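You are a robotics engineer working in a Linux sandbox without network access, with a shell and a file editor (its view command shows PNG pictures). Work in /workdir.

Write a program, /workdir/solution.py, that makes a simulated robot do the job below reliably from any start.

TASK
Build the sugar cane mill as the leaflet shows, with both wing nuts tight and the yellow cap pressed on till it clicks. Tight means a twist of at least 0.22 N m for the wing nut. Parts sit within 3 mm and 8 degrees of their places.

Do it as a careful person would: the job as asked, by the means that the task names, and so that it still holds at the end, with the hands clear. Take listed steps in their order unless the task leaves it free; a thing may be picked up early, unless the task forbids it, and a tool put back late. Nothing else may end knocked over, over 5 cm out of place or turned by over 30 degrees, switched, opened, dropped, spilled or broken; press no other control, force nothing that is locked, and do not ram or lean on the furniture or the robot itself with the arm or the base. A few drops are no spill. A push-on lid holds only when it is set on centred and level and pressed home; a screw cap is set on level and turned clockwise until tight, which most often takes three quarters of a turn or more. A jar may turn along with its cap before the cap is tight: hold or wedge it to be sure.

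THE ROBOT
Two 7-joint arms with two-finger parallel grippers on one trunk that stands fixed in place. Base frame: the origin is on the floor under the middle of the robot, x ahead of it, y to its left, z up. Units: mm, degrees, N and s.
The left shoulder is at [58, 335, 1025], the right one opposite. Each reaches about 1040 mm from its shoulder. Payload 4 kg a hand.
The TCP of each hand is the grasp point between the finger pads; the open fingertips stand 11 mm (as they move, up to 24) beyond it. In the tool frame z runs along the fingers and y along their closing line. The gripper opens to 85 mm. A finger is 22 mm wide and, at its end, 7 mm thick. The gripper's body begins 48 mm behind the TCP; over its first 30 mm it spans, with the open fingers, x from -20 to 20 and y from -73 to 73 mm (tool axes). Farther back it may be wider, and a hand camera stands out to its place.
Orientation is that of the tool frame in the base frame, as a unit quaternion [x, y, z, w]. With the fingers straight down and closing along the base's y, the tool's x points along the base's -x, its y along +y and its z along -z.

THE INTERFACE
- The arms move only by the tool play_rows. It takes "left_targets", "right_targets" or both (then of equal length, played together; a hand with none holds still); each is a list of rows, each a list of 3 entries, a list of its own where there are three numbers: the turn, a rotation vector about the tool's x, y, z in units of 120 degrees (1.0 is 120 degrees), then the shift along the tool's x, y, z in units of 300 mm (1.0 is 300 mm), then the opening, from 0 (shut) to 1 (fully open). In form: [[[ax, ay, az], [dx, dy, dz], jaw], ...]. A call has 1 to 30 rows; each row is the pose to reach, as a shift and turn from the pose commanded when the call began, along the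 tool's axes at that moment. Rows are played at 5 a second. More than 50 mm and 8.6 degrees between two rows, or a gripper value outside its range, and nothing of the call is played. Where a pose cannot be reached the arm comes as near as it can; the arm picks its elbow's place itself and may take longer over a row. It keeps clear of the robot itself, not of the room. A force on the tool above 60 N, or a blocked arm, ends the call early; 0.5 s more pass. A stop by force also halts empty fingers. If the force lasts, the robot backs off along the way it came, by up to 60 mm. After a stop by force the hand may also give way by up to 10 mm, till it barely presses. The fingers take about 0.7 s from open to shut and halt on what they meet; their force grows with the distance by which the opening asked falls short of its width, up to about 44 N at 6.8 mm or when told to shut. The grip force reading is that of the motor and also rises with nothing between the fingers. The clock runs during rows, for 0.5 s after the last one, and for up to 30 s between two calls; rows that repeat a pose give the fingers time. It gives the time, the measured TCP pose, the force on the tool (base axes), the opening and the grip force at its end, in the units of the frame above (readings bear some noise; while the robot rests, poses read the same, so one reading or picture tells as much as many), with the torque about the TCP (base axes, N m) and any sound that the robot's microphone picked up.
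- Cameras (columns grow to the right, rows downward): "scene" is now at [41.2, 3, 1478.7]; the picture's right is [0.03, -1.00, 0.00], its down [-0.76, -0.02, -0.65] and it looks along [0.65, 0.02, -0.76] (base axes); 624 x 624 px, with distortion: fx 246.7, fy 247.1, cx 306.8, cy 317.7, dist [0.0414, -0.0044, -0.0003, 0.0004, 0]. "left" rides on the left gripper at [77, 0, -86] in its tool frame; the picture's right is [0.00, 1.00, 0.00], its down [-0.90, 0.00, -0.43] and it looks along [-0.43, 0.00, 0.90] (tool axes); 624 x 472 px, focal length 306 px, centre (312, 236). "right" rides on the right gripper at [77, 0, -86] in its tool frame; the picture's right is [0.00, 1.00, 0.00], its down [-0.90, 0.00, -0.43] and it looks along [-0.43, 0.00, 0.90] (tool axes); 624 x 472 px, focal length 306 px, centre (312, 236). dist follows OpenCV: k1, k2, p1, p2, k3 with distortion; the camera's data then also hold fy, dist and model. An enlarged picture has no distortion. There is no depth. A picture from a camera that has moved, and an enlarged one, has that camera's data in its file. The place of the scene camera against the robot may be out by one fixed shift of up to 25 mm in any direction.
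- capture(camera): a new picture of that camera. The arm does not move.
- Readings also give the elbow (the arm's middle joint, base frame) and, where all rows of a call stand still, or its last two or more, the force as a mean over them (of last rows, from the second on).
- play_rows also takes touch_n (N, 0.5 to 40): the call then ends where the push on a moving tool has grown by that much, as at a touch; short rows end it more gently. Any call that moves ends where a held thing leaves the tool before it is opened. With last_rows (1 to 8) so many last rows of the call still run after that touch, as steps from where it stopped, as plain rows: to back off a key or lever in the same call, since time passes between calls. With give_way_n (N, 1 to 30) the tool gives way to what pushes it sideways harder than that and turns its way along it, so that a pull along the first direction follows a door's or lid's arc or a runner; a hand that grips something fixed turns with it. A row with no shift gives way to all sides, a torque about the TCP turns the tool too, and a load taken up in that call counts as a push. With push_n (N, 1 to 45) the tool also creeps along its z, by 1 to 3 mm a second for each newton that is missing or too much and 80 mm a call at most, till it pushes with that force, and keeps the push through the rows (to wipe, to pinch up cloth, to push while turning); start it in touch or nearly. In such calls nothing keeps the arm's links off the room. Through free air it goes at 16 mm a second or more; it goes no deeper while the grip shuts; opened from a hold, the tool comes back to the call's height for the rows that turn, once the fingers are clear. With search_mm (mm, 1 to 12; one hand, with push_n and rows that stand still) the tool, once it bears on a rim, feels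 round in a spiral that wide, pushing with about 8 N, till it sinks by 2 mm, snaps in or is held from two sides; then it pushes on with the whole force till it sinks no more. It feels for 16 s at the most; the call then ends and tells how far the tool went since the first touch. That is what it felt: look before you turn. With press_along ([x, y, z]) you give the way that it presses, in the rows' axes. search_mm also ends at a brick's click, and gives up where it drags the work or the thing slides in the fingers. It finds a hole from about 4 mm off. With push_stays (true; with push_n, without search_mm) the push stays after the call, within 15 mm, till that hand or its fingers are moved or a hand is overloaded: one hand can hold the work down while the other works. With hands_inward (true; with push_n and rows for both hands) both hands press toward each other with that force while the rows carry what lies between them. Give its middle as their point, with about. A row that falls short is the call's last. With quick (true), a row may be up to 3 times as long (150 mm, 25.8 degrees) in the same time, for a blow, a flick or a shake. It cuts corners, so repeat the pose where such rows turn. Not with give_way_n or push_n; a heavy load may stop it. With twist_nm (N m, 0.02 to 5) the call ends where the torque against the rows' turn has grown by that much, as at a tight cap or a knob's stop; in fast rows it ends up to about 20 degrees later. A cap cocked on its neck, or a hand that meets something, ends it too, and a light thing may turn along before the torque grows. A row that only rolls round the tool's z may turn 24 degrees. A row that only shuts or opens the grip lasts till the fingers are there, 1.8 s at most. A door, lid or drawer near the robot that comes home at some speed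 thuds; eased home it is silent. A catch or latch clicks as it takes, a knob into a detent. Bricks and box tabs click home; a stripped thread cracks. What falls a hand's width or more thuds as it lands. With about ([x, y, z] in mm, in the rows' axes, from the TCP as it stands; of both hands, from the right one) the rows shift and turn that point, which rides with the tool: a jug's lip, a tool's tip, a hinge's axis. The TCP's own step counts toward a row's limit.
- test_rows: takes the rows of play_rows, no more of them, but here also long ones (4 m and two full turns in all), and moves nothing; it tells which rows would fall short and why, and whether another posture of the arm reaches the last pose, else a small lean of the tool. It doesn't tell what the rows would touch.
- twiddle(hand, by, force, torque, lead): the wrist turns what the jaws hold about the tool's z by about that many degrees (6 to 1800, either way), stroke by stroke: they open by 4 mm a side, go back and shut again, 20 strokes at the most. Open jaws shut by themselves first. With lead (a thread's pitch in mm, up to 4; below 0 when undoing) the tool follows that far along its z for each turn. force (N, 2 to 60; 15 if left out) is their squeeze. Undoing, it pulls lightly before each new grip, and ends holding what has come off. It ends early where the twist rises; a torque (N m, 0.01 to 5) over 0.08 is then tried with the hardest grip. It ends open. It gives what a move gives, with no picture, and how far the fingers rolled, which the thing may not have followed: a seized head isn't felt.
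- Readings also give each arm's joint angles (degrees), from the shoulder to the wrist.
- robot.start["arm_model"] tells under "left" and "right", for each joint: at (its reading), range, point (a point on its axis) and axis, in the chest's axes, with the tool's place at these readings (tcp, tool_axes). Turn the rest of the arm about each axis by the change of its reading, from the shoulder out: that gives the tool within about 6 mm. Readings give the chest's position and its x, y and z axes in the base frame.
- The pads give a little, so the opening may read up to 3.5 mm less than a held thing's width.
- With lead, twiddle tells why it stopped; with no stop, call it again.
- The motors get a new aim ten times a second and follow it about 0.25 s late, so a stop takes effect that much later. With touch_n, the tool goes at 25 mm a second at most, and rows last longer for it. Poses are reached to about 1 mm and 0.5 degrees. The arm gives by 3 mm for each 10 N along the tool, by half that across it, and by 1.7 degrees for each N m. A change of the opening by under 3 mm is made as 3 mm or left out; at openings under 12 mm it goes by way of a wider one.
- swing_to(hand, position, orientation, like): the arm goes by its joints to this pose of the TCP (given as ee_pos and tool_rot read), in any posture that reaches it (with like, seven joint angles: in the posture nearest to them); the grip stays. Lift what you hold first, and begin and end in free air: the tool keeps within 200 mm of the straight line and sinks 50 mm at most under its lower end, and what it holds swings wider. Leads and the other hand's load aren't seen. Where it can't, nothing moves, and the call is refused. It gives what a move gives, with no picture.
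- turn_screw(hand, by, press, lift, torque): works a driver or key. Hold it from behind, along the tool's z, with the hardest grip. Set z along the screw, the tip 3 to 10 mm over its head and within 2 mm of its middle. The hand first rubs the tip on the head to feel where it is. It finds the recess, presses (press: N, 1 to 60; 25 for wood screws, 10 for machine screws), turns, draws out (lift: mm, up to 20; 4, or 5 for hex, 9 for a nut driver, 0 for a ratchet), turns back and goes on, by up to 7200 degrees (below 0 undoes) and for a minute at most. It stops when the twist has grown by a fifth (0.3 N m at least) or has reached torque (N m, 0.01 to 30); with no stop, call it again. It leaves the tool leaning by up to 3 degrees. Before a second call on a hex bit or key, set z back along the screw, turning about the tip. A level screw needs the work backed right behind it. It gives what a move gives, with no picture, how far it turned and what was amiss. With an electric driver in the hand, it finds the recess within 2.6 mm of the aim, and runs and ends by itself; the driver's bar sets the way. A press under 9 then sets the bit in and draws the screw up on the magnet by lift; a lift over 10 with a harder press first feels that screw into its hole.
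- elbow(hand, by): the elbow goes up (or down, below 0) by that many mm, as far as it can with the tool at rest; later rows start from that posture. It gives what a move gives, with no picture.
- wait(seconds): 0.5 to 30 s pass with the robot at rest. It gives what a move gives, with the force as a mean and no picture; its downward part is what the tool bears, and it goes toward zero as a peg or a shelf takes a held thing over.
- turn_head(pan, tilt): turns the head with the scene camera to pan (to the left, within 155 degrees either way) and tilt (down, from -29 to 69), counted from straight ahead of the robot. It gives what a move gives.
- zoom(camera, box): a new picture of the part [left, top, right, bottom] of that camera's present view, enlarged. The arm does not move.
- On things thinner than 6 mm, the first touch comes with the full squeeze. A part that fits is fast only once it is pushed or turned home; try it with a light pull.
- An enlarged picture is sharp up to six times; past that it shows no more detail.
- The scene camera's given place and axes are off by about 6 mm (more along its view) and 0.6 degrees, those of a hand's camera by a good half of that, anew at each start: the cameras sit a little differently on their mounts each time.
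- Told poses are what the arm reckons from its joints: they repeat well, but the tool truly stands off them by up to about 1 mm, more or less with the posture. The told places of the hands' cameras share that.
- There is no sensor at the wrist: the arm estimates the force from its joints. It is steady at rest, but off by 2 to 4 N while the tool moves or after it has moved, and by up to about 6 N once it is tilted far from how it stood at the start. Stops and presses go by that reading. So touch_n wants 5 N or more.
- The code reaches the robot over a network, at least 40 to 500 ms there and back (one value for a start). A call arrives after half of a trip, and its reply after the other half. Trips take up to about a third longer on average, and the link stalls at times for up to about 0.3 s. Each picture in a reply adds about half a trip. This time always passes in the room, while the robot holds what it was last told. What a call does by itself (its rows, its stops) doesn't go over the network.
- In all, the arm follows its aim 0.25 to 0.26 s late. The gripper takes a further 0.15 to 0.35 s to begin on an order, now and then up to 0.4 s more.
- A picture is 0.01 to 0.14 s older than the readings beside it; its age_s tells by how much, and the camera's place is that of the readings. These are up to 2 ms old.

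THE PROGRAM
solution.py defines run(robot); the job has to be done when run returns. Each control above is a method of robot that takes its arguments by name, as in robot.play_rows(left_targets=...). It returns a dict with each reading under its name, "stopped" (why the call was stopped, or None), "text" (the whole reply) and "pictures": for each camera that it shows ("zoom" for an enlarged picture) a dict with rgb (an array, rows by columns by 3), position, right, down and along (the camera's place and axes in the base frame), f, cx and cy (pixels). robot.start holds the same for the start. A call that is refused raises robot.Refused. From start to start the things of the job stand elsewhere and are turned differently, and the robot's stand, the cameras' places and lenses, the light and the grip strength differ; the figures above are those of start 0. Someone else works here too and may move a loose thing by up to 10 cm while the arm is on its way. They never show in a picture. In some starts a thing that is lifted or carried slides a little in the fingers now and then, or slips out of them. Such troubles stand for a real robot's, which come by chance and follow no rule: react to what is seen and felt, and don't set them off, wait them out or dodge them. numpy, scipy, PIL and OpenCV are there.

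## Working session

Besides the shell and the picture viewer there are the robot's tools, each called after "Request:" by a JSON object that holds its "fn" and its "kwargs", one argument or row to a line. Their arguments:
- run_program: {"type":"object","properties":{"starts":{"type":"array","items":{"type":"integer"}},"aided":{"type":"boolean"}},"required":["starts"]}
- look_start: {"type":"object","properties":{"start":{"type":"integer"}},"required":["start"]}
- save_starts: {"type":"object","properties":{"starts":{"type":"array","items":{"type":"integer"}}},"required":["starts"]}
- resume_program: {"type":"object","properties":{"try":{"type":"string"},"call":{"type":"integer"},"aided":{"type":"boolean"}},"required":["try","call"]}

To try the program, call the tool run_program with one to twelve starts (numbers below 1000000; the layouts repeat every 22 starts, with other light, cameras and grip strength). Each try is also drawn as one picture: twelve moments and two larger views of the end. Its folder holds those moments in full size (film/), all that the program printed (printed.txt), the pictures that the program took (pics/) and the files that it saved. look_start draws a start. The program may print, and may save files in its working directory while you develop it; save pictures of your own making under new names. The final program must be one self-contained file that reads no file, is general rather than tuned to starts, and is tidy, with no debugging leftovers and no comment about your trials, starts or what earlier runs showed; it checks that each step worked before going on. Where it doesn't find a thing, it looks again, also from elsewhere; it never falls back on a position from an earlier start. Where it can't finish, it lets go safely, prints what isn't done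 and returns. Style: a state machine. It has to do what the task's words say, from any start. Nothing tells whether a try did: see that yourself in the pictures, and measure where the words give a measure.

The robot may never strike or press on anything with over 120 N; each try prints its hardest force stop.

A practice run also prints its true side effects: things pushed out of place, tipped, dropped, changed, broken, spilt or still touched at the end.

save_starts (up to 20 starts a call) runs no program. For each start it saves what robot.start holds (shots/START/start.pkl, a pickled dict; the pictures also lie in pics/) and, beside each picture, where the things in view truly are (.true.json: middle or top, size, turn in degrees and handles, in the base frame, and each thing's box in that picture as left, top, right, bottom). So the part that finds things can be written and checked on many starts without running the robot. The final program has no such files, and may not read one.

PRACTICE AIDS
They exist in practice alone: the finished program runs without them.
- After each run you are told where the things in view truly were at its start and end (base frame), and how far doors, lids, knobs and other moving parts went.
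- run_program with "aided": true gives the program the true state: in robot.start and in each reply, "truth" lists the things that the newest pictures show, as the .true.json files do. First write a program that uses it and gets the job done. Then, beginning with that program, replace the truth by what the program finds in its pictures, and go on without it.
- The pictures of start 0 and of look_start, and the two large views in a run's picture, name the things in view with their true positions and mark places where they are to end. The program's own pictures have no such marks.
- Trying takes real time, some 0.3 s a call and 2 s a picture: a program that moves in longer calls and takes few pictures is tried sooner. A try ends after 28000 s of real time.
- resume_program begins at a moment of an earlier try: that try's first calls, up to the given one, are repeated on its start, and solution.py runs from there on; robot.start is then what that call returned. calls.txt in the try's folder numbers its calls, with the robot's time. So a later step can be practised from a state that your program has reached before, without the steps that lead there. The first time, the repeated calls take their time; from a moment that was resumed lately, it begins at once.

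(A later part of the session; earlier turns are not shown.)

```bash
cd /workdir && cat src/c_*.py src/d_*.py
```

```text
# ------------------------------------------------------------------ pictures and edge fits

class View:
    """A picture with its camera.  `mount` corrects the told place of the camera, in the camera's frame."""

    def __init__(self, picture, mount=np.eye(4)):
        self.rgb = np.ascontiguousarray(picture["rgb"], np.uint8)
        axes = np.array([picture["right"], picture["down"], picture["along"]], float).T
        self.told = pose(picture["position"], Rotation.from_matrix(axes).as_matrix())
        self.pose = self.told @ mount
        self.focal = np.array([picture["f"], picture.get("fy", picture["f"])], float)
        self.centre = np.array([picture["cx"], picture["cy"]], float) - 0.5
        self.distortion = None if picture.get("dist") is None else np.array(picture["dist"], float)
        self.size = np.array(self.rgb.shape[1::-1])
        self.log = np.log(self.rgb.astype(np.float32) + 24)
        self.blockers, self.tool = [], None
        self._maps = None

    @property
    def pixels(self):
        return np.stack(np.meshgrid(*map(np.arange, self.size)), -1)

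    @property
    def eye(self):
        return self.pose[:3, 3]

    def project(self, points):
        local = (np.asarray(points, float) - self.eye) @ self.pose[:3, :3]
        xy = local[..., :2] / np.maximum(local[..., 2:], 1.0)
        if self.distortion is not None:
            r2 = np.minimum(np.sum(xy ** 2, -1, keepdims=True), 4.0)
            xy = xy * (1 + self.distortion[0] * r2 + self.distortion[1] * r2 ** 2)
        return xy * self.focal + self.centre

    def ground(self, pixels, z):
        """Where the rays of these pixels meet the level z."""
        xy = straight = (np.asarray(pixels, float) - self.centre) / self.focal
        if self.distortion is not None:
            for _ in range(6):
                r2 = np.sum(xy ** 2, -1, keepdims=True)
                xy = straight / (1 + self.distortion[0] * r2 + self.distortion[1] * r2 ** 2)
        rays = np.concatenate([xy, np.ones_like(xy[..., :1])], -1) @ self.pose[:3, :3].T
        return self.eye + rays * (z - self.eye[2]) / np.minimum(rays[..., 2:], -1e-3)

    def shows(self, pixels, border=3):
        return np.all((pixels >= border) & (pixels <= self.size - 1 - border), -1)

    def scale(self, point):
        """Pixels per mm at that point."""
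        return self.focal[0] / max((point - self.eye) @ self.pose[:3, 2], 1.0)

    def unhidden(self, points, others=()):
        free = np.ones(len(points), bool)
        for shape, place in list(self.blockers) + list(others):
            back = inv(place)
            eye, local = apply(back, self.eye), apply(back, points)
            for solid in shape.solids:
                free[free] = solid.chord(eye, local[free], 0.4) < 1.2
        return free

    def edges(self, shape, place, others=(), most=900):
        """The visible edge points of a placed shape, in the shape's frame."""
        points, tangents = shape.edges_from(apply(inv(place), self.eye))
        keep = np.flatnonzero(self.shows(self.project(apply(place, points))))
        keep = keep[self.unhidden(apply(place, points[keep]), others)]
        if len(keep) > most:
            keep = keep[np.linspace(0, len(keep) - 1, most).astype(int)]
        return points[keep], tangents[keep]

    def noise(self):
        return self.edge_maps()[1]

    def edge_maps(self):
        """For a weak and a strong threshold and for 8 directions: the distance to the nearest edge."""
        if self._maps is None:
            smooth = cv2.GaussianBlur(self.log, (0, 0), 1.0)
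            gx = cv2.Sobel(smooth, cv2.CV_32F, 1, 0, scale=1 / 8)
            gy = cv2.Sobel(smooth, cv2.CV_32F, 0, 1, scale=1 / 8)
            xx, xy, yy = (gx * gx).mean(2), (gx * gy).mean(2), (gy * gy).mean(2)
            angle = 0.5 * np.arctan2(2 * xy, xx - yy)
            strength = np.sqrt(0.5 * (xx + yy + np.hypot(xx - yy, 2 * xy)))
            floor = max(float(np.percentile(strength, 35)), 0.0025)
            gain = 100 * np.minimum(strength / floor, 300)
            thin = cv2.Canny((gain * np.cos(angle)).astype(np.int16), (gain * np.sin(angle)).astype(np.int16),
                             300, 300, L2gradient=True) > 0
            maps = np.empty((2, 8) + thin.shape, np.float32)
            for way in range(8):
                aligned = thin & (np.abs(wrap(np.degrees(angle) - 22.5 * way, 180)) < 22.5)
                for level, least in enumerate((3, 9)):
                    gaps = np.uint8(~(aligned & (strength > least * floor)))
                    maps[level, way] = cv2.distanceTransform(gaps, cv2.DIST_L2, 3)
            self._maps = maps, floor
        return self._maps

    def normals(self, points, tangents):
        pixels = self.project(points)
        along = self.project(points + 0.1 * tangents) - pixels
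        along /= np.maximum(np.linalg.norm(along, axis=-1, keepdims=True), 1e-9)
        return pixels, along[..., ::-1] * [1, -1]

    def steps_across(self, pixels, normals, reach):
        """The edges on each normal within `reach` pixels: their offsets, and weights from 0 to 1."""
        span = np.arange(-reach - 3, reach + 4, dtype=np.float32)
        profile = 0
        for side in (-1.5, 0.0, 1.5):
            middle = pixels + side * normals[:, ::-1] * [1, -1]
            grid = (middle[:, None] + span[None, :, None] * normals[:, None]).astype(np.float32)
            profile = profile + cv2.remap(self.log, grid, None, cv2.INTER_CUBIC, borderMode=cv2.BORDER_REPLICATE)
        slope = np.sqrt(np.mean(gaussian_filter1d(profile / 3, 0.9, axis=1, order=1) ** 2, 2))
        left, mid, right = slope[:, 2:-4], slope[:, 3:-3], slope[:, 4:-2]
        offsets = span[3:-3] + np.clip(0.5 * (right - left) / np.maximum(2 * mid - left - right, 1e-9), -1, 1)
        weights = mid ** 2 / (mid ** 2 + (3.5 * self.noise()) ** 2)
        return offsets, np.where((mid > left) & (mid >= right), weights, 0)


class Fit:
    """A fitted pose; `score` is the share of the model's visible edges that the pictures bear out."""

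    def __init__(self, place, score, count):
        self.pose, self.score, self.count = place, score, count

    @property
    def evidence(self):
        """Ranks different shapes: edges that are there count for a fit, and missing ones against it."""
        return (self.score - 0.45) * self.count


def moved(place, frame, twist):
    return frame @ from_twist(twist) @ inv(frame) @ place


def search(views, shape, place, spread, frame=None, others=(), keep=1):
    """A wide search round `place`: `spread` bounds the six shifts and turns in `frame`.  Gives the best poses."""
    frame = pose(place[:3, 3]) if frame is None else frame
    spread = np.array(spread, float)
    data = []
    for view in views:
        points, tangents = view.edges(shape, place, others, 260)
        if len(points):
            local = inv(frame) @ place
            data.append((view, apply(local, points), tangents @ local[:3, :3].T, view.scale(frame[:3, 3])))
    if not data:
        return [place]

    def scores(twists, blur):
        spin = frame[:3, :3] @ Rotation.from_rotvec(twists[:, 3:], degrees=True).as_matrix()
        total = 0
        for view, points, tangents, scale in data:
            world = points @ spin.transpose(0, 2, 1) + apply(frame, twists[:, :3])[:, None]
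            pixels, normals = view.normals(world, tangents @ spin.transpose(0, 2, 1))
            way = np.rint(np.arctan2(normals[..., 1], normals[..., 0]) * 8 / np.pi).astype(int) % 8
            u, v = np.moveaxis(np.clip(np.rint(pixels).astype(int), 0, view.size - 1), -1, 0)
            gaps = view.edge_maps()[0][:, way, v, u] / max(blur * scale, 1.0)
            total = total + np.sum(np.mean(1 / (1 + gaps ** 2), 0) * view.shows(pixels, 0), 1)
        return total

    random = np.random.default_rng(0)
    radius = np.median(np.linalg.norm(data[0][1], axis=1))
    per_mm = np.r_[np.ones(3), np.full(3, 57.3 / radius)]
    twists = random.uniform(-1, 1, (2500, 6)) * spread
    twists[0] = 0
    blur = np.clip(np.max(spread / per_mm) / 5, 0.5, 3.0)
    for _ in range(5):
        seeds = []
        for twist in twists[np.argsort(-scores(twists, blur))[:200]]:
            if len(seeds) < 10 and all(np.max(np.abs(twist - seed) / per_mm) > 0.7 * blur for seed in seeds):
                seeds.append(twist)
        jitter = random.normal(size=(len(seeds), 60, 6)) * np.minimum(0.7 * blur * per_mm, spread / 2)
        jitter[:, 0] = 0
        twists = np.clip((np.array(seeds)[:, None] + jitter).reshape(-1, 6), -spread, spread)
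        blur = max(0.65 * blur, 0.25)
    return [moved(place, frame, seed) for seed in seeds[:keep]]


def refine(views, shape, place, sigma, frame=None, others=(), prior=None, reach=0.8):
    """Pulls the shape's edges onto the nearest edges of the pictures; `sigma` ties it to the pose `prior`."""
    prior = place if prior is None else prior
    frame = pose(prior[:3, 3]) if frame is None else frame
    stiffness = np.diag(1 / np.maximum(sigma, 1e-3) ** 2)
    twist = to_twist(inv(frame) @ place @ inv(prior) @ frame)
    support = np.zeros(0)
    for width in (reach, reach / 2, reach / 4, 0.0):
        place = moved(prior, frame, twist)
        found = []
        for view in views:
            points, tangents = view.edges(shape, place, others)
            if len(points) < 5:
                continue
            pixels, normals = view.normals(apply(place, points), tangents @ place[:3, :3].T)
            scale = view.scale(apply(place, points).mean(0))
            blur = max(width * scale, 0.1 * scale, 0.8)
            offsets, weights = view.steps_across(pixels, normals, int(3 * blur) + 2)
            slopes = np.stack([
                np.sum((view.project(apply(moved(prior, frame, twist + 0.01 * d), points)) - pixels) * normals, 1) / 0.01
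                for d in np.eye(6)], 1)
            found.append((offsets, weights, slopes, blur, scale))
        if not found:
            return Fit(place, 0.0, 0)
        step = np.zeros(6)
        for _ in range(5):
            lhs, rhs, support = stiffness.copy(), -stiffness @ twist, []
            for offsets, weights, slopes, blur, scale in found:
                miss = offsets - (slopes @ step)[:, None]
                likely = weights * np.exp(-0.5 * (miss / blur) ** 2)
                best = np.arange(len(miss)), likely.argmax(1)
                trust = likely[best] * min(1.0, 40 / len(miss)) / (0.5 * blur) ** 2
                lhs += slopes.T @ (slopes * trust[:, None])
                rhs += slopes.T @ (trust * offsets[best])
                support.append((weights * np.exp(-0.5 * (miss / max(1.2, 0.2 * scale)) ** 2)).max(1))
            step = np.linalg.solve(lhs, rhs)
        twist, support = twist + step, np.concatenate(support)
    return Fit(moved(prior, frame, twist), float(support.mean()), len(support))


def locate(views, shape, place, spread, frame=None, others=()):
    """The pose within about `spread` of `place` that fits the pictures best."""
    frame = pose(place[:3, 3]) if frame is None else frame
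    seeds = search(views, shape, place, spread, frame, others, keep=3)
    fits = [refine(views, shape, seed, spread, frame, others, place) for seed in seeds]
    return max(fits, key=lambda fit: fit.score)


# ------------------------------------------------------------------ colours and outlines

COLOURS = ("green", "red", "black", "wood", "brass")
PLAIN = len(COLOURS) + 1
UNSEEN = 0.45


def ramp(value, low, high):
    return np.clip((value - low) / (high - low), 0, 1)


def colour_maps(view, background):
    """For each colour, how much each pixel has it; the `background` pixels are mostly the neutral table."""
    light = np.log(cv2.GaussianBlur(view.rgb.astype(np.float32), (0, 0), 0.7) + 6)
    neutral = np.median(light[background if background.sum() > 500 else np.ones_like(background)], 0)
    red, green, blue = np.moveaxis(light - neutral, -1, 0)
    warm, yellow = red - green, green - blue
    maps = {"green": ramp(-warm, 0.1, 0.24) * ramp(yellow, -0.08, 0.0),
            "red": ramp(warm, 0.3, 0.55) * ramp(warm - 2.5 * yellow, 0.1, 0.35),
            "brass": ramp(yellow, 0.22, 0.42) * ramp(yellow - 1.5 * warm, -0.02, 0.16) * ramp(warm, -0.1, -0.02),
            "black": ramp(-red, 0.4, 0.75) * ramp(-yellow, -0.1, -0.03) * ramp(-np.abs(warm), -0.22, -0.14)}
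    maps["wood"] = ramp(warm, 0.1, 0.21) * ramp(yellow, 0.04, 0.12) * (1 - maps["brass"]) * (1 - maps["red"])
    return {colour: np.float32(values) for colour, values in maps.items()}


def paint(view, shape, place, canvas=None, origin=0):
    """Draws a placed shape, each body with the number of its colour."""
    canvas = np.zeros(view.size[::-1], np.uint8) if canvas is None else canvas
    bodies = [(apply(place, solid.points), solid.colour) for solid in shape.solids]
    for points, colour in sorted(bodies, key=lambda body: -np.linalg.norm(body[0].mean(0) - view.eye)):
        if np.max((points - view.eye) @ view.pose[:3, 2]) > 10:
            outline = cv2.convexHull(np.int32(16 * np.clip(view.project(points) - origin, -8000, 8000)))
            cv2.fillConvexPoly(canvas, outline, COLOURS.index(colour) + 1 if colour else PLAIN, shift=4)
    return canvas


def widened(mask, pixels):
    size = 2 * max(1, int(round(pixels))) + 1
    return cv2.dilate(np.uint8(mask), cv2.getStructuringElement(cv2.MORPH_ELLIPSE, (size, size))) > 0


def window(image, low, high):
    """A part of a colour map, which may reach over its border."""
    size = tuple(int(n) for n in high - low)
    return cv2.warpAffine(image, np.c_[np.eye(2), -low], size, flags=cv2.INTER_NEAREST, borderValue=UNSEEN)


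def slide(view, maps, kind, place, reach):
    """Slides the kind's coloured outline over the maps by up to `reach` mm: the best match (0 to 1) and its pose."""
    middle = apply(place, kind.middle)
    scale = view.scale(middle)
    pixels = view.project(apply(place, kind.hull.points))
    fringe, steps = max(2.0, 3 * scale), int(reach * scale) + 1
    low, high = np.int32(pixels.min(0) - fringe - 2), np.int32(pixels.max(0) + fringe + 3)
    if np.max(high - low) > 3 * view.size[0]:
        return 0.0, place
    labels = paint(view, kind.shape, place, np.zeros((high - low)[::-1], np.uint8), low)
    response, total = 0.0, 0.0
    for number, colour in enumerate(COLOURS, 1):
        inside = labels == number
        if inside.any():
            outside = widened(inside, fringe) & ~inside
            template = inside / inside.sum() - 0.8 * outside / outside.sum()
            part = window(maps[colour], low - steps, high + steps)
            response = response + np.sqrt(inside.sum()) * cv2.matchTemplate(part, np.float32(template), cv2.TM_CCORR)
            total += np.sqrt(inside.sum())
    if not total:
        return 0.0, place
    _, best, _, at = cv2.minMaxLoc(response)
    there = view.ground(view.project(middle) + np.array(at) - steps, middle[2])
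    return best / total, pose(there - middle) @ place


def spun(kind, place, angle):
    """The pose turned about the vertical through the thing's middle."""
    return swivel(place, apply(place, kind.middle), angle)


def match(view, maps, kind, rest, pixel, level, reach):
    """The best matches of a kind that rests so on that level, near a pixel: one for each way round that it may lie."""
    middle = apply(rest, kind.middle)
    place = pose(view.ground(pixel, level + middle[2]) - middle) @ rest
    upright = abs(rest[2, 2]) > 0.99
    period = kind.outline if upright else 360
    step = min(30.0, 900 / kind.radius, period / 3 or 1)

    def best_of(place, angles, reach):
        return max((slide(view, maps, kind, spun(kind, place, angle), reach) for angle in angles), key=lambda m: m[0])

    best = best_of(place, np.arange(0, period or 1, step), reach)
    while period and best[0] > 0.2 and step * kind.radius > 100:
        step /= 2
        best = best_of(best[1], (-step, 0, step), 8)
    others = [180] if not upright else np.arange(period, kind.period, period) if period else []
    return [best] + [best_of(best[1], [angle], reach) for angle in others]


def blobs(view, values, level, least):
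    """The patches of a colour map with at least that area in square mm: their middle pixels and areas, largest first."""
    _, _, stats, middles = cv2.connectedComponentsWithStats(np.uint8(values > 0.5))
    found = [(pixel, area / view.scale(view.ground(pixel, level)) ** 2)
             for pixel, area in zip(middles[1:], stats[1:, cv2.CC_STAT_AREA]) if area >= 12]
    return sorted((blob for blob in found if blob[1] >= least), key=lambda blob: -blob[1])
```

```bash
cd /workdir && cat src/e_*.py src/f_*.py
```

```text
# ------------------------------------------------------------------ arms and cameras

UPPER_ARM, FOREARM, WRIST_TO_TCP = 420.8, 314.3, 309.5


class Trouble(Exception):
    """A step did not work."""


class Dropped(Trouble):
    """The held part has left the fingers."""


def eased(a, b, step):
    """Rows from pose a to pose b that speed up to `step` mm a row and slow down again."""
    distance, angle = apart(a, b)
    length = max(distance, 6.0 * angle)
    for count in itertools.count(1):
        strides = np.minimum(step, 9.0 * np.minimum(np.arange(count) + 1, count - np.arange(count)))
        if strides.sum() >= length:
            return [between(a, b, share) for share in np.cumsum(strides) / strides.sum()]


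def zoom_box(view, points):
    """The box, in the picture's proportions, that holds these points."""
    pixels = np.clip(view.project(points), 0, view.size)
    share = np.clip(np.max(np.ptp(pixels, axis=0) / view.size), 1 / 6, 1)
    low = np.clip((pixels.min(0) + pixels.max(0) - share * view.size) / 2, 0, (1 - share) * view.size)
    return [float(edge) for edge in np.r_[low, low + share * view.size].round(2)]


class Arm:
    """One arm with its gripper and camera.  `readings` is the newest reply, shared by both arms;
    `pose` is the tool's commanded pose, from which the next rows count; `sag` is how far below its told place it is;
    `shunned` are poses where things went wrong."""

    def __init__(self, robot, side, readings):
        self.robot, self.side, self.readings = robot, side, readings
        self.sign = 1 if side == "left" else -1
        self.shoulder = np.array(readings["chest position"]) + [60.0, 329.3 * self.sign, 0.0]
        self.frame = View(readings["pictures"][side])
        self.mount, self.sag, self.sounds, self.shunned = np.eye(4), 0.0, "", []
        self.pose, self.asked, self.parked = self.measured, FULL_OPENING, False

    def read(self, name):
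        return np.array(self.readings[f"{self.side}_{name}"], float)

    @property
    def measured(self):
        return pose(self.read("ee_pos") - self.sag * UP, Rotation.from_quat(self.read("tool_rot")).as_matrix())

    @property
    def opening(self):
        return float(self.read("grip_width"))

    @property
    def clicked(self):
        """Whether a push fit has been heard to go home, and not to come off again."""
        return max(self.sounds.rfind("snap"), self.sounds.rfind("click")) > self.sounds.rfind("pop")

    def call(self, name, **arguments):
        try:
            reply = getattr(self.robot, name)(**arguments)
        except self.robot.Refused as refusal:
            raise Trouble(f"{name} was refused: {refusal}") from None
        self.readings.update(reply)
        self.sounds += str(reply.get("heard") or "")
        return reply

    def correct(self, error):
        """Allows for things having been seen that much too high."""
        self.sag += error
        self.pose = shift(z=-error) @ self.pose

    # Kinematics, with the elbow as high as it goes.

    def posture(self, tool):
        """The seven joint angles for a tool pose, and the distance from shoulder to wrist."""
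        x, y, z = tool[:3, 3] - WRIST_TO_TCP * tool[:3, 2] - self.shoulder
        span = math.hypot(x, y, z)
        bend = math.acos(min(1, max(-1, (span ** 2 - UPPER_ARM ** 2 - FOREARM ** 2) / (2 * UPPER_ARM * FOREARM))))
        lift = math.acos(z / span) - math.atan2(FOREARM * math.sin(bend), UPPER_ARM + FOREARM * math.cos(bend))
        pan, lift, bend = math.degrees(math.atan2(y, x)), math.degrees(lift), math.degrees(bend)
        m = (turn("z", pan) @ turn("y", lift + bend))[:3, :3].T @ tool[:3, :3]
        twist, flex, roll = np.degrees([math.atan2(m[1, 2], m[0, 2]), math.acos(min(1, max(-1, m[2, 2]))),
                                        math.atan2(-m[2, 1], m[2, 0])])
        return np.array([-self.sign * pan, lift, 0, bend, self.sign * twist, flex, self.sign * roll]), span

    def strain(self, tool):
        """How awkward a tool pose is: 0 when easy, infinite when out of reach."""
        joints, span = self.posture(tool)
        inward, lift, (twist, flex, roll) = joints[0], joints[1], np.abs(joints[4:])
        if not (275 < span < 729 and inward < 47 and lift > 10 and 9 < flex < 112 and twist < 110 and roll < 165):
            return np.inf
        excesses = ((span - 675) / 28, (350 - span) / 50, (inward - 38) / 6, (20 - lift) / 7, (30 - flex) / 14, (flex - 95) / 12)
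        mishaps = sum(math.dist(tool[:3, 3], bad[:3, 3]) < 70 and np.vdot(tool[:3, :3], bad[:3, :3]) > 2.7 for bad in self.shunned)
        return sum(max(excess, 0) ** 2 for excess in excesses) + (twist / 80) ** 2 + (roll / 125) ** 4 + 3.0 * mishaps

    def heading(self, tool):
        """The tool's turn about the vertical, counted so that the wrist need not pass its stop."""
        outward = bearing(tool[:3, 3] - self.shoulder)
        return outward + wrap(yaw_of(tool @ turn("x", 180)) - outward)

    def blend(self, a, b, share):
        """A pose on the way from a to b, which leads round the shoulder and never nearer to it."""
        def polar(tool):
            x, y, z = tool[:3, 3] - self.shoulder
            return np.array([np.hypot(x, y), bearing((x, y)), z, self.heading(tool)])

        first, last = polar(a), polar(b)
        radius, pan, z, heading = first + share * (last - first)
        lean = between(turn("z", -first[3]) @ a, turn("z", -last[3]) @ b, share)
        return pose(self.shoulder + apply(turn("z", pan), [radius, 0, z]), (turn("z", heading) @ lean)[:3, :3])

    def blend_joints(self, a, b, share):
        """A pose on the way from a to b on which every joint turns evenly."""
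        joints = (1 - share) * self.posture(a)[0] + share * self.posture(b)[0]
        pan, lift, _, bend, twist, flex, roll = joints * [-self.sign, 1, 1, 1, self.sign, 1, self.sign]
        elbow = pose(self.shoulder) @ turn("z", pan) @ turn("y", lift) @ shift(z=UPPER_ARM)
        wrist = elbow @ turn("y", bend) @ shift(z=FOREARM)
        return wrist @ turn("z", twist) @ turn("y", flex) @ turn("z", roll + 180) @ shift(z=WRIST_TO_TCP)

    # Moves.

    def play(self, poses, opening=None, **options):
        """Plays these tool poses as rows.  Gives the last reply."""
        self.parked = False
        self.asked = self.asked if opening is None else float(np.clip(opening, 0, FULL_OPENING))
        for first in range(0, len(poses), 30):
            batch = poses[first:first + 30]
            twists = [to_twist(inv(self.pose) @ tool) for tool in batch]
            rows = [[(t[3:] / 120).tolist(), (t[:3] / 300).tolist(), self.asked / FULL_OPENING] for t in twists]
            reply = self.call("play_rows", **{f"{self.side}_targets": rows}, **options)
            self.pose = self.measured if reply["stopped"] else batch[-1]
            if "left the tool" in (reply["stopped"] or ""):
                raise Dropped(reply["stopped"])
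            if reply["stopped"]:
                break
        return reply

    def run(self, poses, opening=None):
        """Plays rows through free air, where the measured pose is a noisy check on the commanded one."""
        reply = self.play(poses, opening)
        distance, angle = apart(self.pose, self.measured)
        self.pose = between(self.pose, self.measured, 0.25 if distance < 2.0 and angle < 1.5 else 1.0)
        if reply["stopped"] or distance > 15:
            self.shunned += [poses[-1]] * 3
            raise Trouble(f"the {self.side} arm did not get there: {reply['stopped']}")

    def glide(self, *goals, opening=None, step=36.0):
        stops = (self.pose,) + goals
        self.run([row for a, b in zip(stops, stops[1:]) for row in eased(a, b, step)], opening)

    def rise(self, by):
        """Straight up, or as nearly so as the arm reaches."""
        for share in (1.0, 0.7, 0.4):
            if np.isfinite(self.strain(goal := shift(z=share * by) @ self.pose)):
                break
        self.glide(goal)

    def feel(self, goal, force, step=4.0):
        """Moves slowly until the push on the tool has grown by that force; tells whether it did."""
        start = self.pose
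        distance, angle = apart(start, goal)
        count = int(max(distance / step, angle / 3)) + 1
        stopped = self.play([between(start, goal, (k + 1) / count) for k in range(count)], touch_n=force)["stopped"]
        if stopped and "row's line" in stopped:
            way = (goal - start)[:3, 3]
            self.pose = between(start, goal, (self.measured - start)[:3, 3] @ way / max(way @ way, 1e-6))
        return bool(stopped)

    def press(self):
        """From a light touch, presses straight down with about 50 N; the arm gives twice as much along the tool as across it."""
        way = unit(UP + self.pose[2, 2] * self.pose[:3, 2])
        self.play([pose(-4 * way) @ self.pose])
        self.feel(pose(-36 * way) @ self.pose, 40.0, step=1.3)

    def jaws(self, opening):
        self.play([self.pose], opening)

    def swing(self, tool):
        self.call("swing_to", hand=self.side, position=tool[:3, 3].tolist(), like=self.posture(tool)[0].tolist(),
                  orientation=Rotation.from_matrix(tool[:3, :3]).as_quat().tolist())
        self.pose = self.measured

    def raise_elbow(self):
        """Brings the elbow back up, and so away from the wall and the other arm."""
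        highest = self.shoulder[2] + UPPER_ARM * np.cos(np.radians(self.posture(self.pose)[0][1]))
        sag = highest - self.read("elbow")[2]
        if sag > 16:
            self.call("elbow", hand=self.side, by=float(sag))
            self.pose = self.measured

    # The hand's camera.

    def bodies(self):
        """What this arm hides from other cameras."""
        tool, links = self.pose, Shape(1.0)
        joints = self.shoulder, self.read("elbow"), apply(tool, [0, 0, -WRIST_TO_TCP])
        for a, b in zip(joints, joints[1:]):
            links.block(np.vstack([end + corners(-55, 55, -55, 55, -55, 55) for end in (a, b)]))
        return [(links, np.eye(4)), (WRIST, tool), (finger_shape(round(self.opening)), tool)]

    def look(self, points=None):
        """A picture of the whole view, or enlarged round these points.  Its `tool` is the hand's pose in it."""
        if points is None:
            picture = self.call("capture", camera=self.side)["pictures"][self.side]
        else:
            self.frame.pose = self.pose @ CAMERA_MOUNT @ self.mount
            picture = self.call("zoom", camera=self.side, box=zoom_box(self.frame, points))["pictures"]["zoom"]
        view = View(picture, self.mount)
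        view.pose, view.tool = shift(z=-self.sag) @ view.pose, shift(z=-self.sag) @ view.told @ inv(CAMERA_MOUNT)
        view.blockers = [(finger_shape(round(self.opening)), view.tool), (PALM, view.tool)]
        return view

    def calibrate(self):
        """Finds from the finger pads how the camera sits on the hand."""
        for opening in (40.0, 55.0, 30.0):
            self.jaws(opening)
            half, tip = self.opening / 2 + 16, fingertip(self.opening)
            view = self.look(apply(self.pose, corners(-13, 13, -half, half, tip - 43, tip + 9)))
            view.pose, view.blockers = CAMERA_MOUNT, []
            fit = locate([view], pad_shape(self.opening), np.eye(4), [8, 8, 10, 0.8, 0.8, 0.8], CAMERA_MOUNT)
            if fit.score > 0.72:
                self.mount = inv(fit.pose @ CAMERA_MOUNT) @ CAMERA_MOUNT
                return
        raise Trouble(f"the {self.side} camera does not show its fingers clearly")


class Head:
    """The scene camera."""

    def __init__(self, arms, readings):
        self.arms, self.mount = arms, np.eye(4)
        self.frame = View(readings["pictures"]["scene"])

    def face(self, pan, tilt):
        self.arms[0].call("turn_head", pan=float(pan), tilt=float(tilt))
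        self.frame = self.look()

    def look(self, points=None):
        if points is None:
            picture = self.arms[0].call("capture", camera="scene")["pictures"]["scene"]
        else:
            self.frame.pose = self.frame.told @ self.mount
            picture = self.arms[0].call("zoom", camera="scene", box=zoom_box(self.frame, points))["pictures"]["zoom"]
        view = View(picture, self.mount)
        view.blockers = [body for arm in self.arms for body in arm.bodies()]
        return view


# ------------------------------------------------------------------ free space

BENCH = rectangle(-210, 480, -596, 596)
ROOM = (corners(-800, 700, -900, -592, 0, 3000), corners(440, 700, -900, 1100, 0, 3000),
        corners(-210, 440, 620, 1100, 0, 60), corners(130, 440, 700, 1100, 0, 280))


class Relief:
    """How high things stand at each spot round the mill."""

    CORNER, EXTENT = np.array([-800.0, -900.0]), np.array([1500, 2000])

    def __init__(self, mill, bodies):
        self.back, self.maps = inv(mill), {}
        self.bodies = sorted([apply(self.back, body) for body in bodies] + list(ROOM), key=lambda p: p[:, 2].max())

    def heights(self, margin):
        """The size of a cell, and the map with everything widened by the margin."""
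        if margin not in self.maps:
            cell = max(1.0, margin / 4)
            heights = np.full(np.int32(self.EXTENT[::-1] / cell), -DECK, np.float32)
            for points in self.bodies:
                outline = cv2.convexHull(np.int32(16 * (points[:, :2] - self.CORNER) / cell))
                cv2.fillConvexPoly(heights, outline, float(points[:, 2].max()), shift=4)
            size = 2 * int(margin / cell) + 1
            self.maps[margin] = cell, cv2.dilate(heights, cv2.getStructuringElement(cv2.MORPH_ELLIPSE, (size, size)))
        return self.maps[margin]

    def rise(self, tool, skin, margin=18):
        """How far the skin, in the tool's frame, has to go up to be free; below 0 if it is free already."""
        cell, heights = self.heights(margin)
        points = apply(self.back @ tool, skin)
        column, row = np.clip(np.rint((points[:, :2] - self.CORNER) / cell).astype(int), 0, np.array(heights.shape[::-1]) - 1).T
        return float(np.max(heights[row, column] - points[:, 2]))


def route(arm, relief, skin, start, goal, headroom=16.0):
    """The stops of a way up, over what stands between, and above the goal; None if the arm has no such way."""
    distance = np.linalg.norm((goal - start)[:2, 3])
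    swing = max(abs(arm.heading(goal) - arm.heading(start)), apart(start, goal)[1])
    shares = np.linspace(0, 1, int(max(distance / 12, swing / 4)) + 2)
    for blend in (arm.blend, arm.blend_joints):
        tools = [start] + [blend(start, goal, share) for share in shares[1:-1]] + [goal]
        rises = np.array([max(relief.rise(tool, skin) + headroom, 0) for tool in tools])
        for i, j in itertools.combinations(range(len(shares)), 2):
            rises[i:j + 1] = np.maximum(rises[i:j + 1], np.linspace(rises[i], rises[j], j - i + 1))
        stops = [shift(z=rise) @ tool for tool, rise in zip(tools, rises)]
        reached = [np.isfinite(arm.strain(tool)) for tool in stops]
        if rises[0] < 5 and reached[-1]:
            reached = reached[reached.index(True):] if np.isinf(arm.strain(start)) else reached[1:]
        if rises.max() < 400 and all(reached):
            return stops
    return None


def paced(stops, step):
    """Rows along a chain of close stops, which speed up and slow down at its ends."""
    gaps = [max(distance, 6.0 * angle, 1e-6) for distance, angle in map(apart, stops, stops[1:])]
    marks = np.r_[0, np.cumsum(gaps)]
    rows = []
    for row in eased(np.eye(4), shift(marks[-1]), step):
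        k = min(np.searchsorted(marks, row[0, 3], "right"), len(gaps)) - 1
        rows.append(between(stops[k], stops[k + 1], (row[0, 3] - marks[k]) / gaps[k]))
    return rows


# ------------------------------------------------------------------ what stands on the bench

ROLLERS = (LONG_ROLLER, SHORT_ROLLER)
PARTS = (BUSH, LONG_ROLLER, SHORT_ROLLER, GUIDE, BEAM, NUT, GEAR, CRANK, CAP)


class Thing:
    """A thing at its last seen pose; `seat` is its place in the mill once it is mounted."""

    def __init__(self, kind, place):
        self.kind, self.pose, self.seat = kind, place, None

    @property
    def middle(self):
        return apply(self.pose, self.kind.middle)

    @property
    def body(self):
        return self.kind.shape, self.pose


class Bench:
    """The mill's base, the leaflet, and the things that have been found so far."""

    def __init__(self, mill):
        self.mill, self.fixtures, self.things = mill, [], []

    @property
    def level(self):
        return self.mill[2, 3] - DECK

    def loose(self, kind=None):
        return [thing for thing in self.things if thing.seat is None and kind in (None, thing.kind)]

    def missing(self):
        return [kind for kind in PARTS + (HOLDER,) if sum(thing.kind is kind for thing in self.things) < kind.count]

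    def bodies(self, *without):
        return [(BASE.shape, self.mill)] + self.fixtures + [thing.body for thing in self.things if thing not in without]

    def mounted(self):
        return [thing for thing in self.things if thing.seat]

    def part_at(self, y, *kinds):
        return next(thing for thing in self.mounted() if thing.kind in kinds and thing.seat.y == y)

    def site(self, seat):
        """What stands round a seat, as one shape in the seat's frame."""
        shape, back = Shape(1.0), inv(self.mill @ seat.pose)
        parts = [(BASE.shape, self.mill)] + [thing.body for thing in self.mounted()]
        for part, place in parts if seat.step else [holder.body for holder in self.loose(HOLDER)]:
            shape.include(part, back @ place, seat.span)
        return shape

    def holds(self, points, margin=0.0):
        local = apply(inv(self.mill), points)[..., :2]
        return np.all((local > BENCH.min(0) + margin) & (local < BENCH.max(0) - margin), -1)

    def maps(self, view, bodies):
        """The colour maps of the bench, without these bodies."""
        covered = np.zeros(view.size[::-1], np.uint8)
        for shape, place in list(bodies) + view.blockers:
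            paint(view, shape, place, covered)
        covered = widened(covered, 2.5 * view.scale(view.ground(view.size / 2, self.level)))
        table = self.holds(view.ground(view.pixels, self.level))
        unseen = covered | ~(table | self.holds(view.ground(view.pixels, self.level + 40)))
        return {colour: np.where(unseen, np.float32(UNSEEN), values)
                for colour, values in colour_maps(view, table & ~covered).items()}

    def share_seen(self, view, thing):
        points = apply(thing.pose, thing.kind.skin[::1 + len(thing.kind.skin) // 80])
        return np.mean(view.shows(view.project(points)) & view.unhidden(points, self.bodies(thing)))

    def relief(self, *without, roaming=0):
        """The relief without these things; `roaming` allows for loose ones having strayed that far, and for missing ones."""
        solids = [apply(place, solid.points) for shape, place in self.bodies(*without) for solid in shape.solids]
        for thing in self.loose() if roaming else ():
            if thing not in without:
                points = apply(thing.pose, thing.kind.hull.points)
                solids.append(np.vstack([points + step for step in at_height(circle(roaming, 8), 0)]))
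        for kind in self.missing() if roaming else ():
            solids.append(apply(self.mill, at_height(BENCH, kind.height - DECK)))
        return Relief(self.mill, solids)

    def fit(self, view, kind, place, others, reach):
        """Fits a thing that keeps resting as it does."""
        swing = 2 + 60 * reach / kind.radius
        if kind.outline != kind.period and not kind.outline and place[2, 2] > 0.99:
            swing = kind.period / 2
        return locate([view], kind.shape, place, [reach, reach, 0.0, 0.0, 0.0, swing], pose(apply(place, kind.middle)), others)

    def identify(self, view, maps, pixel, kinds, others, best=60.0):
        """Which of these kinds, in which pose, makes the patch of colour at this pixel; None if none beats `best`."""
        guesses = [(score + 0.1 * (rest[2, 2] > 0.99), kind, place) for kind in kinds for rest in kind.rests
                   for score, place in match(view, maps, kind, rest, pixel, self.level, 0.6 * kind.radius)]
        guesses.sort(key=lambda guess: -guess[0])
        found = None
        for score, kind, place in guesses[:6]:
            if score > max(0.4, guesses[0][0] - 0.25) and self.holds(apply(place, kind.middle)):
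                fit = self.fit(view, kind, place, others, 3.0)
                evidence = fit.evidence * (1.25 if place[2, 2] > 0.99 else 1.0)
                if fit.score > 0.66 and evidence > best:
                    best, found = evidence, Thing(kind, fit.pose)
        return found

    def confirm(self, view, maps, thing):
        """Whether a thing is still where it was; its pose is brought up to date."""
        colour, place = slide(view, maps, thing.kind, thing.pose, 10)
        guesses = [(place, 3)] * bool(colour > 0.6) + [(thing.pose, 8)]
        best = Fit(None, 0.0, 0)
        for place, reach in guesses:
            if best.score < 0.72:
                best = max(best, self.fit(view, thing.kind, place, self.bodies(thing), reach), key=lambda fit: fit.score)
        clear = best.score > (0.55 if colour > 0.6 else 0.62)
        if clear:
            thing.pose = best.pose
        return clear or colour > 0.7

    def scan(self, view):
        """Checks the loose things in view, forgets those that have gone, and looks for the missing ones."""
        maps = self.maps(view, self.bodies(*self.loose()))
        for thing in self.loose():
            if self.share_seen(view, thing) > 0.6 and not self.confirm(view, maps, thing):
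                self.things.remove(thing)
        for colour in COLOURS:
            tried = []
            while kinds := [kind for kind in self.missing() if kind.colour == colour]:
                maps = self.maps(view, self.bodies())
                least = min(kind.patch for kind in kinds)
                for pixel, _ in blobs(view, maps[colour], self.level + 15, least)[:8]:
                    if all(np.linalg.norm(pixel - other) > 6 for other in tried):
                        tried.append(pixel)
                        if thing := self.identify(view, maps, pixel, kinds, self.bodies()):
                            self.things.append(thing)
                            break
                else:
                    break
        for holder in self.loose(HOLDER) if GUIDE in self.missing() else ():
            fit = self.fit(view, GUIDE, holder.pose @ HOLDER_SLOT, self.bodies(), 3.0)
            if fit.score > 0.62 and fit.evidence > 40:
                self.things.append(Thing(GUIDE, fit.pose))

    def inspect(self, view, thing):
        """Takes a close look at what a thing is and how it lies.  Gives it, or what it turned out to be; None if unclear."""
        others = self.bodies(thing)
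        fit = self.fit(view, thing.kind, thing.pose, others, 2.0)
        alike = [kind for kind in PARTS if kind.colour == thing.kind.colour]
        best = max(fit.evidence * (1.3 if thing.pose[2, 2] > 0.99 else 1.05), 60.0)
        other = self.identify(view, self.maps(view, others), view.project(thing.middle), alike, others, best)
        if other:
            self.things[self.things.index(thing)] = other
            return other
        thing.pose = fit.pose
        return thing if fit.score > 0.55 else None
```

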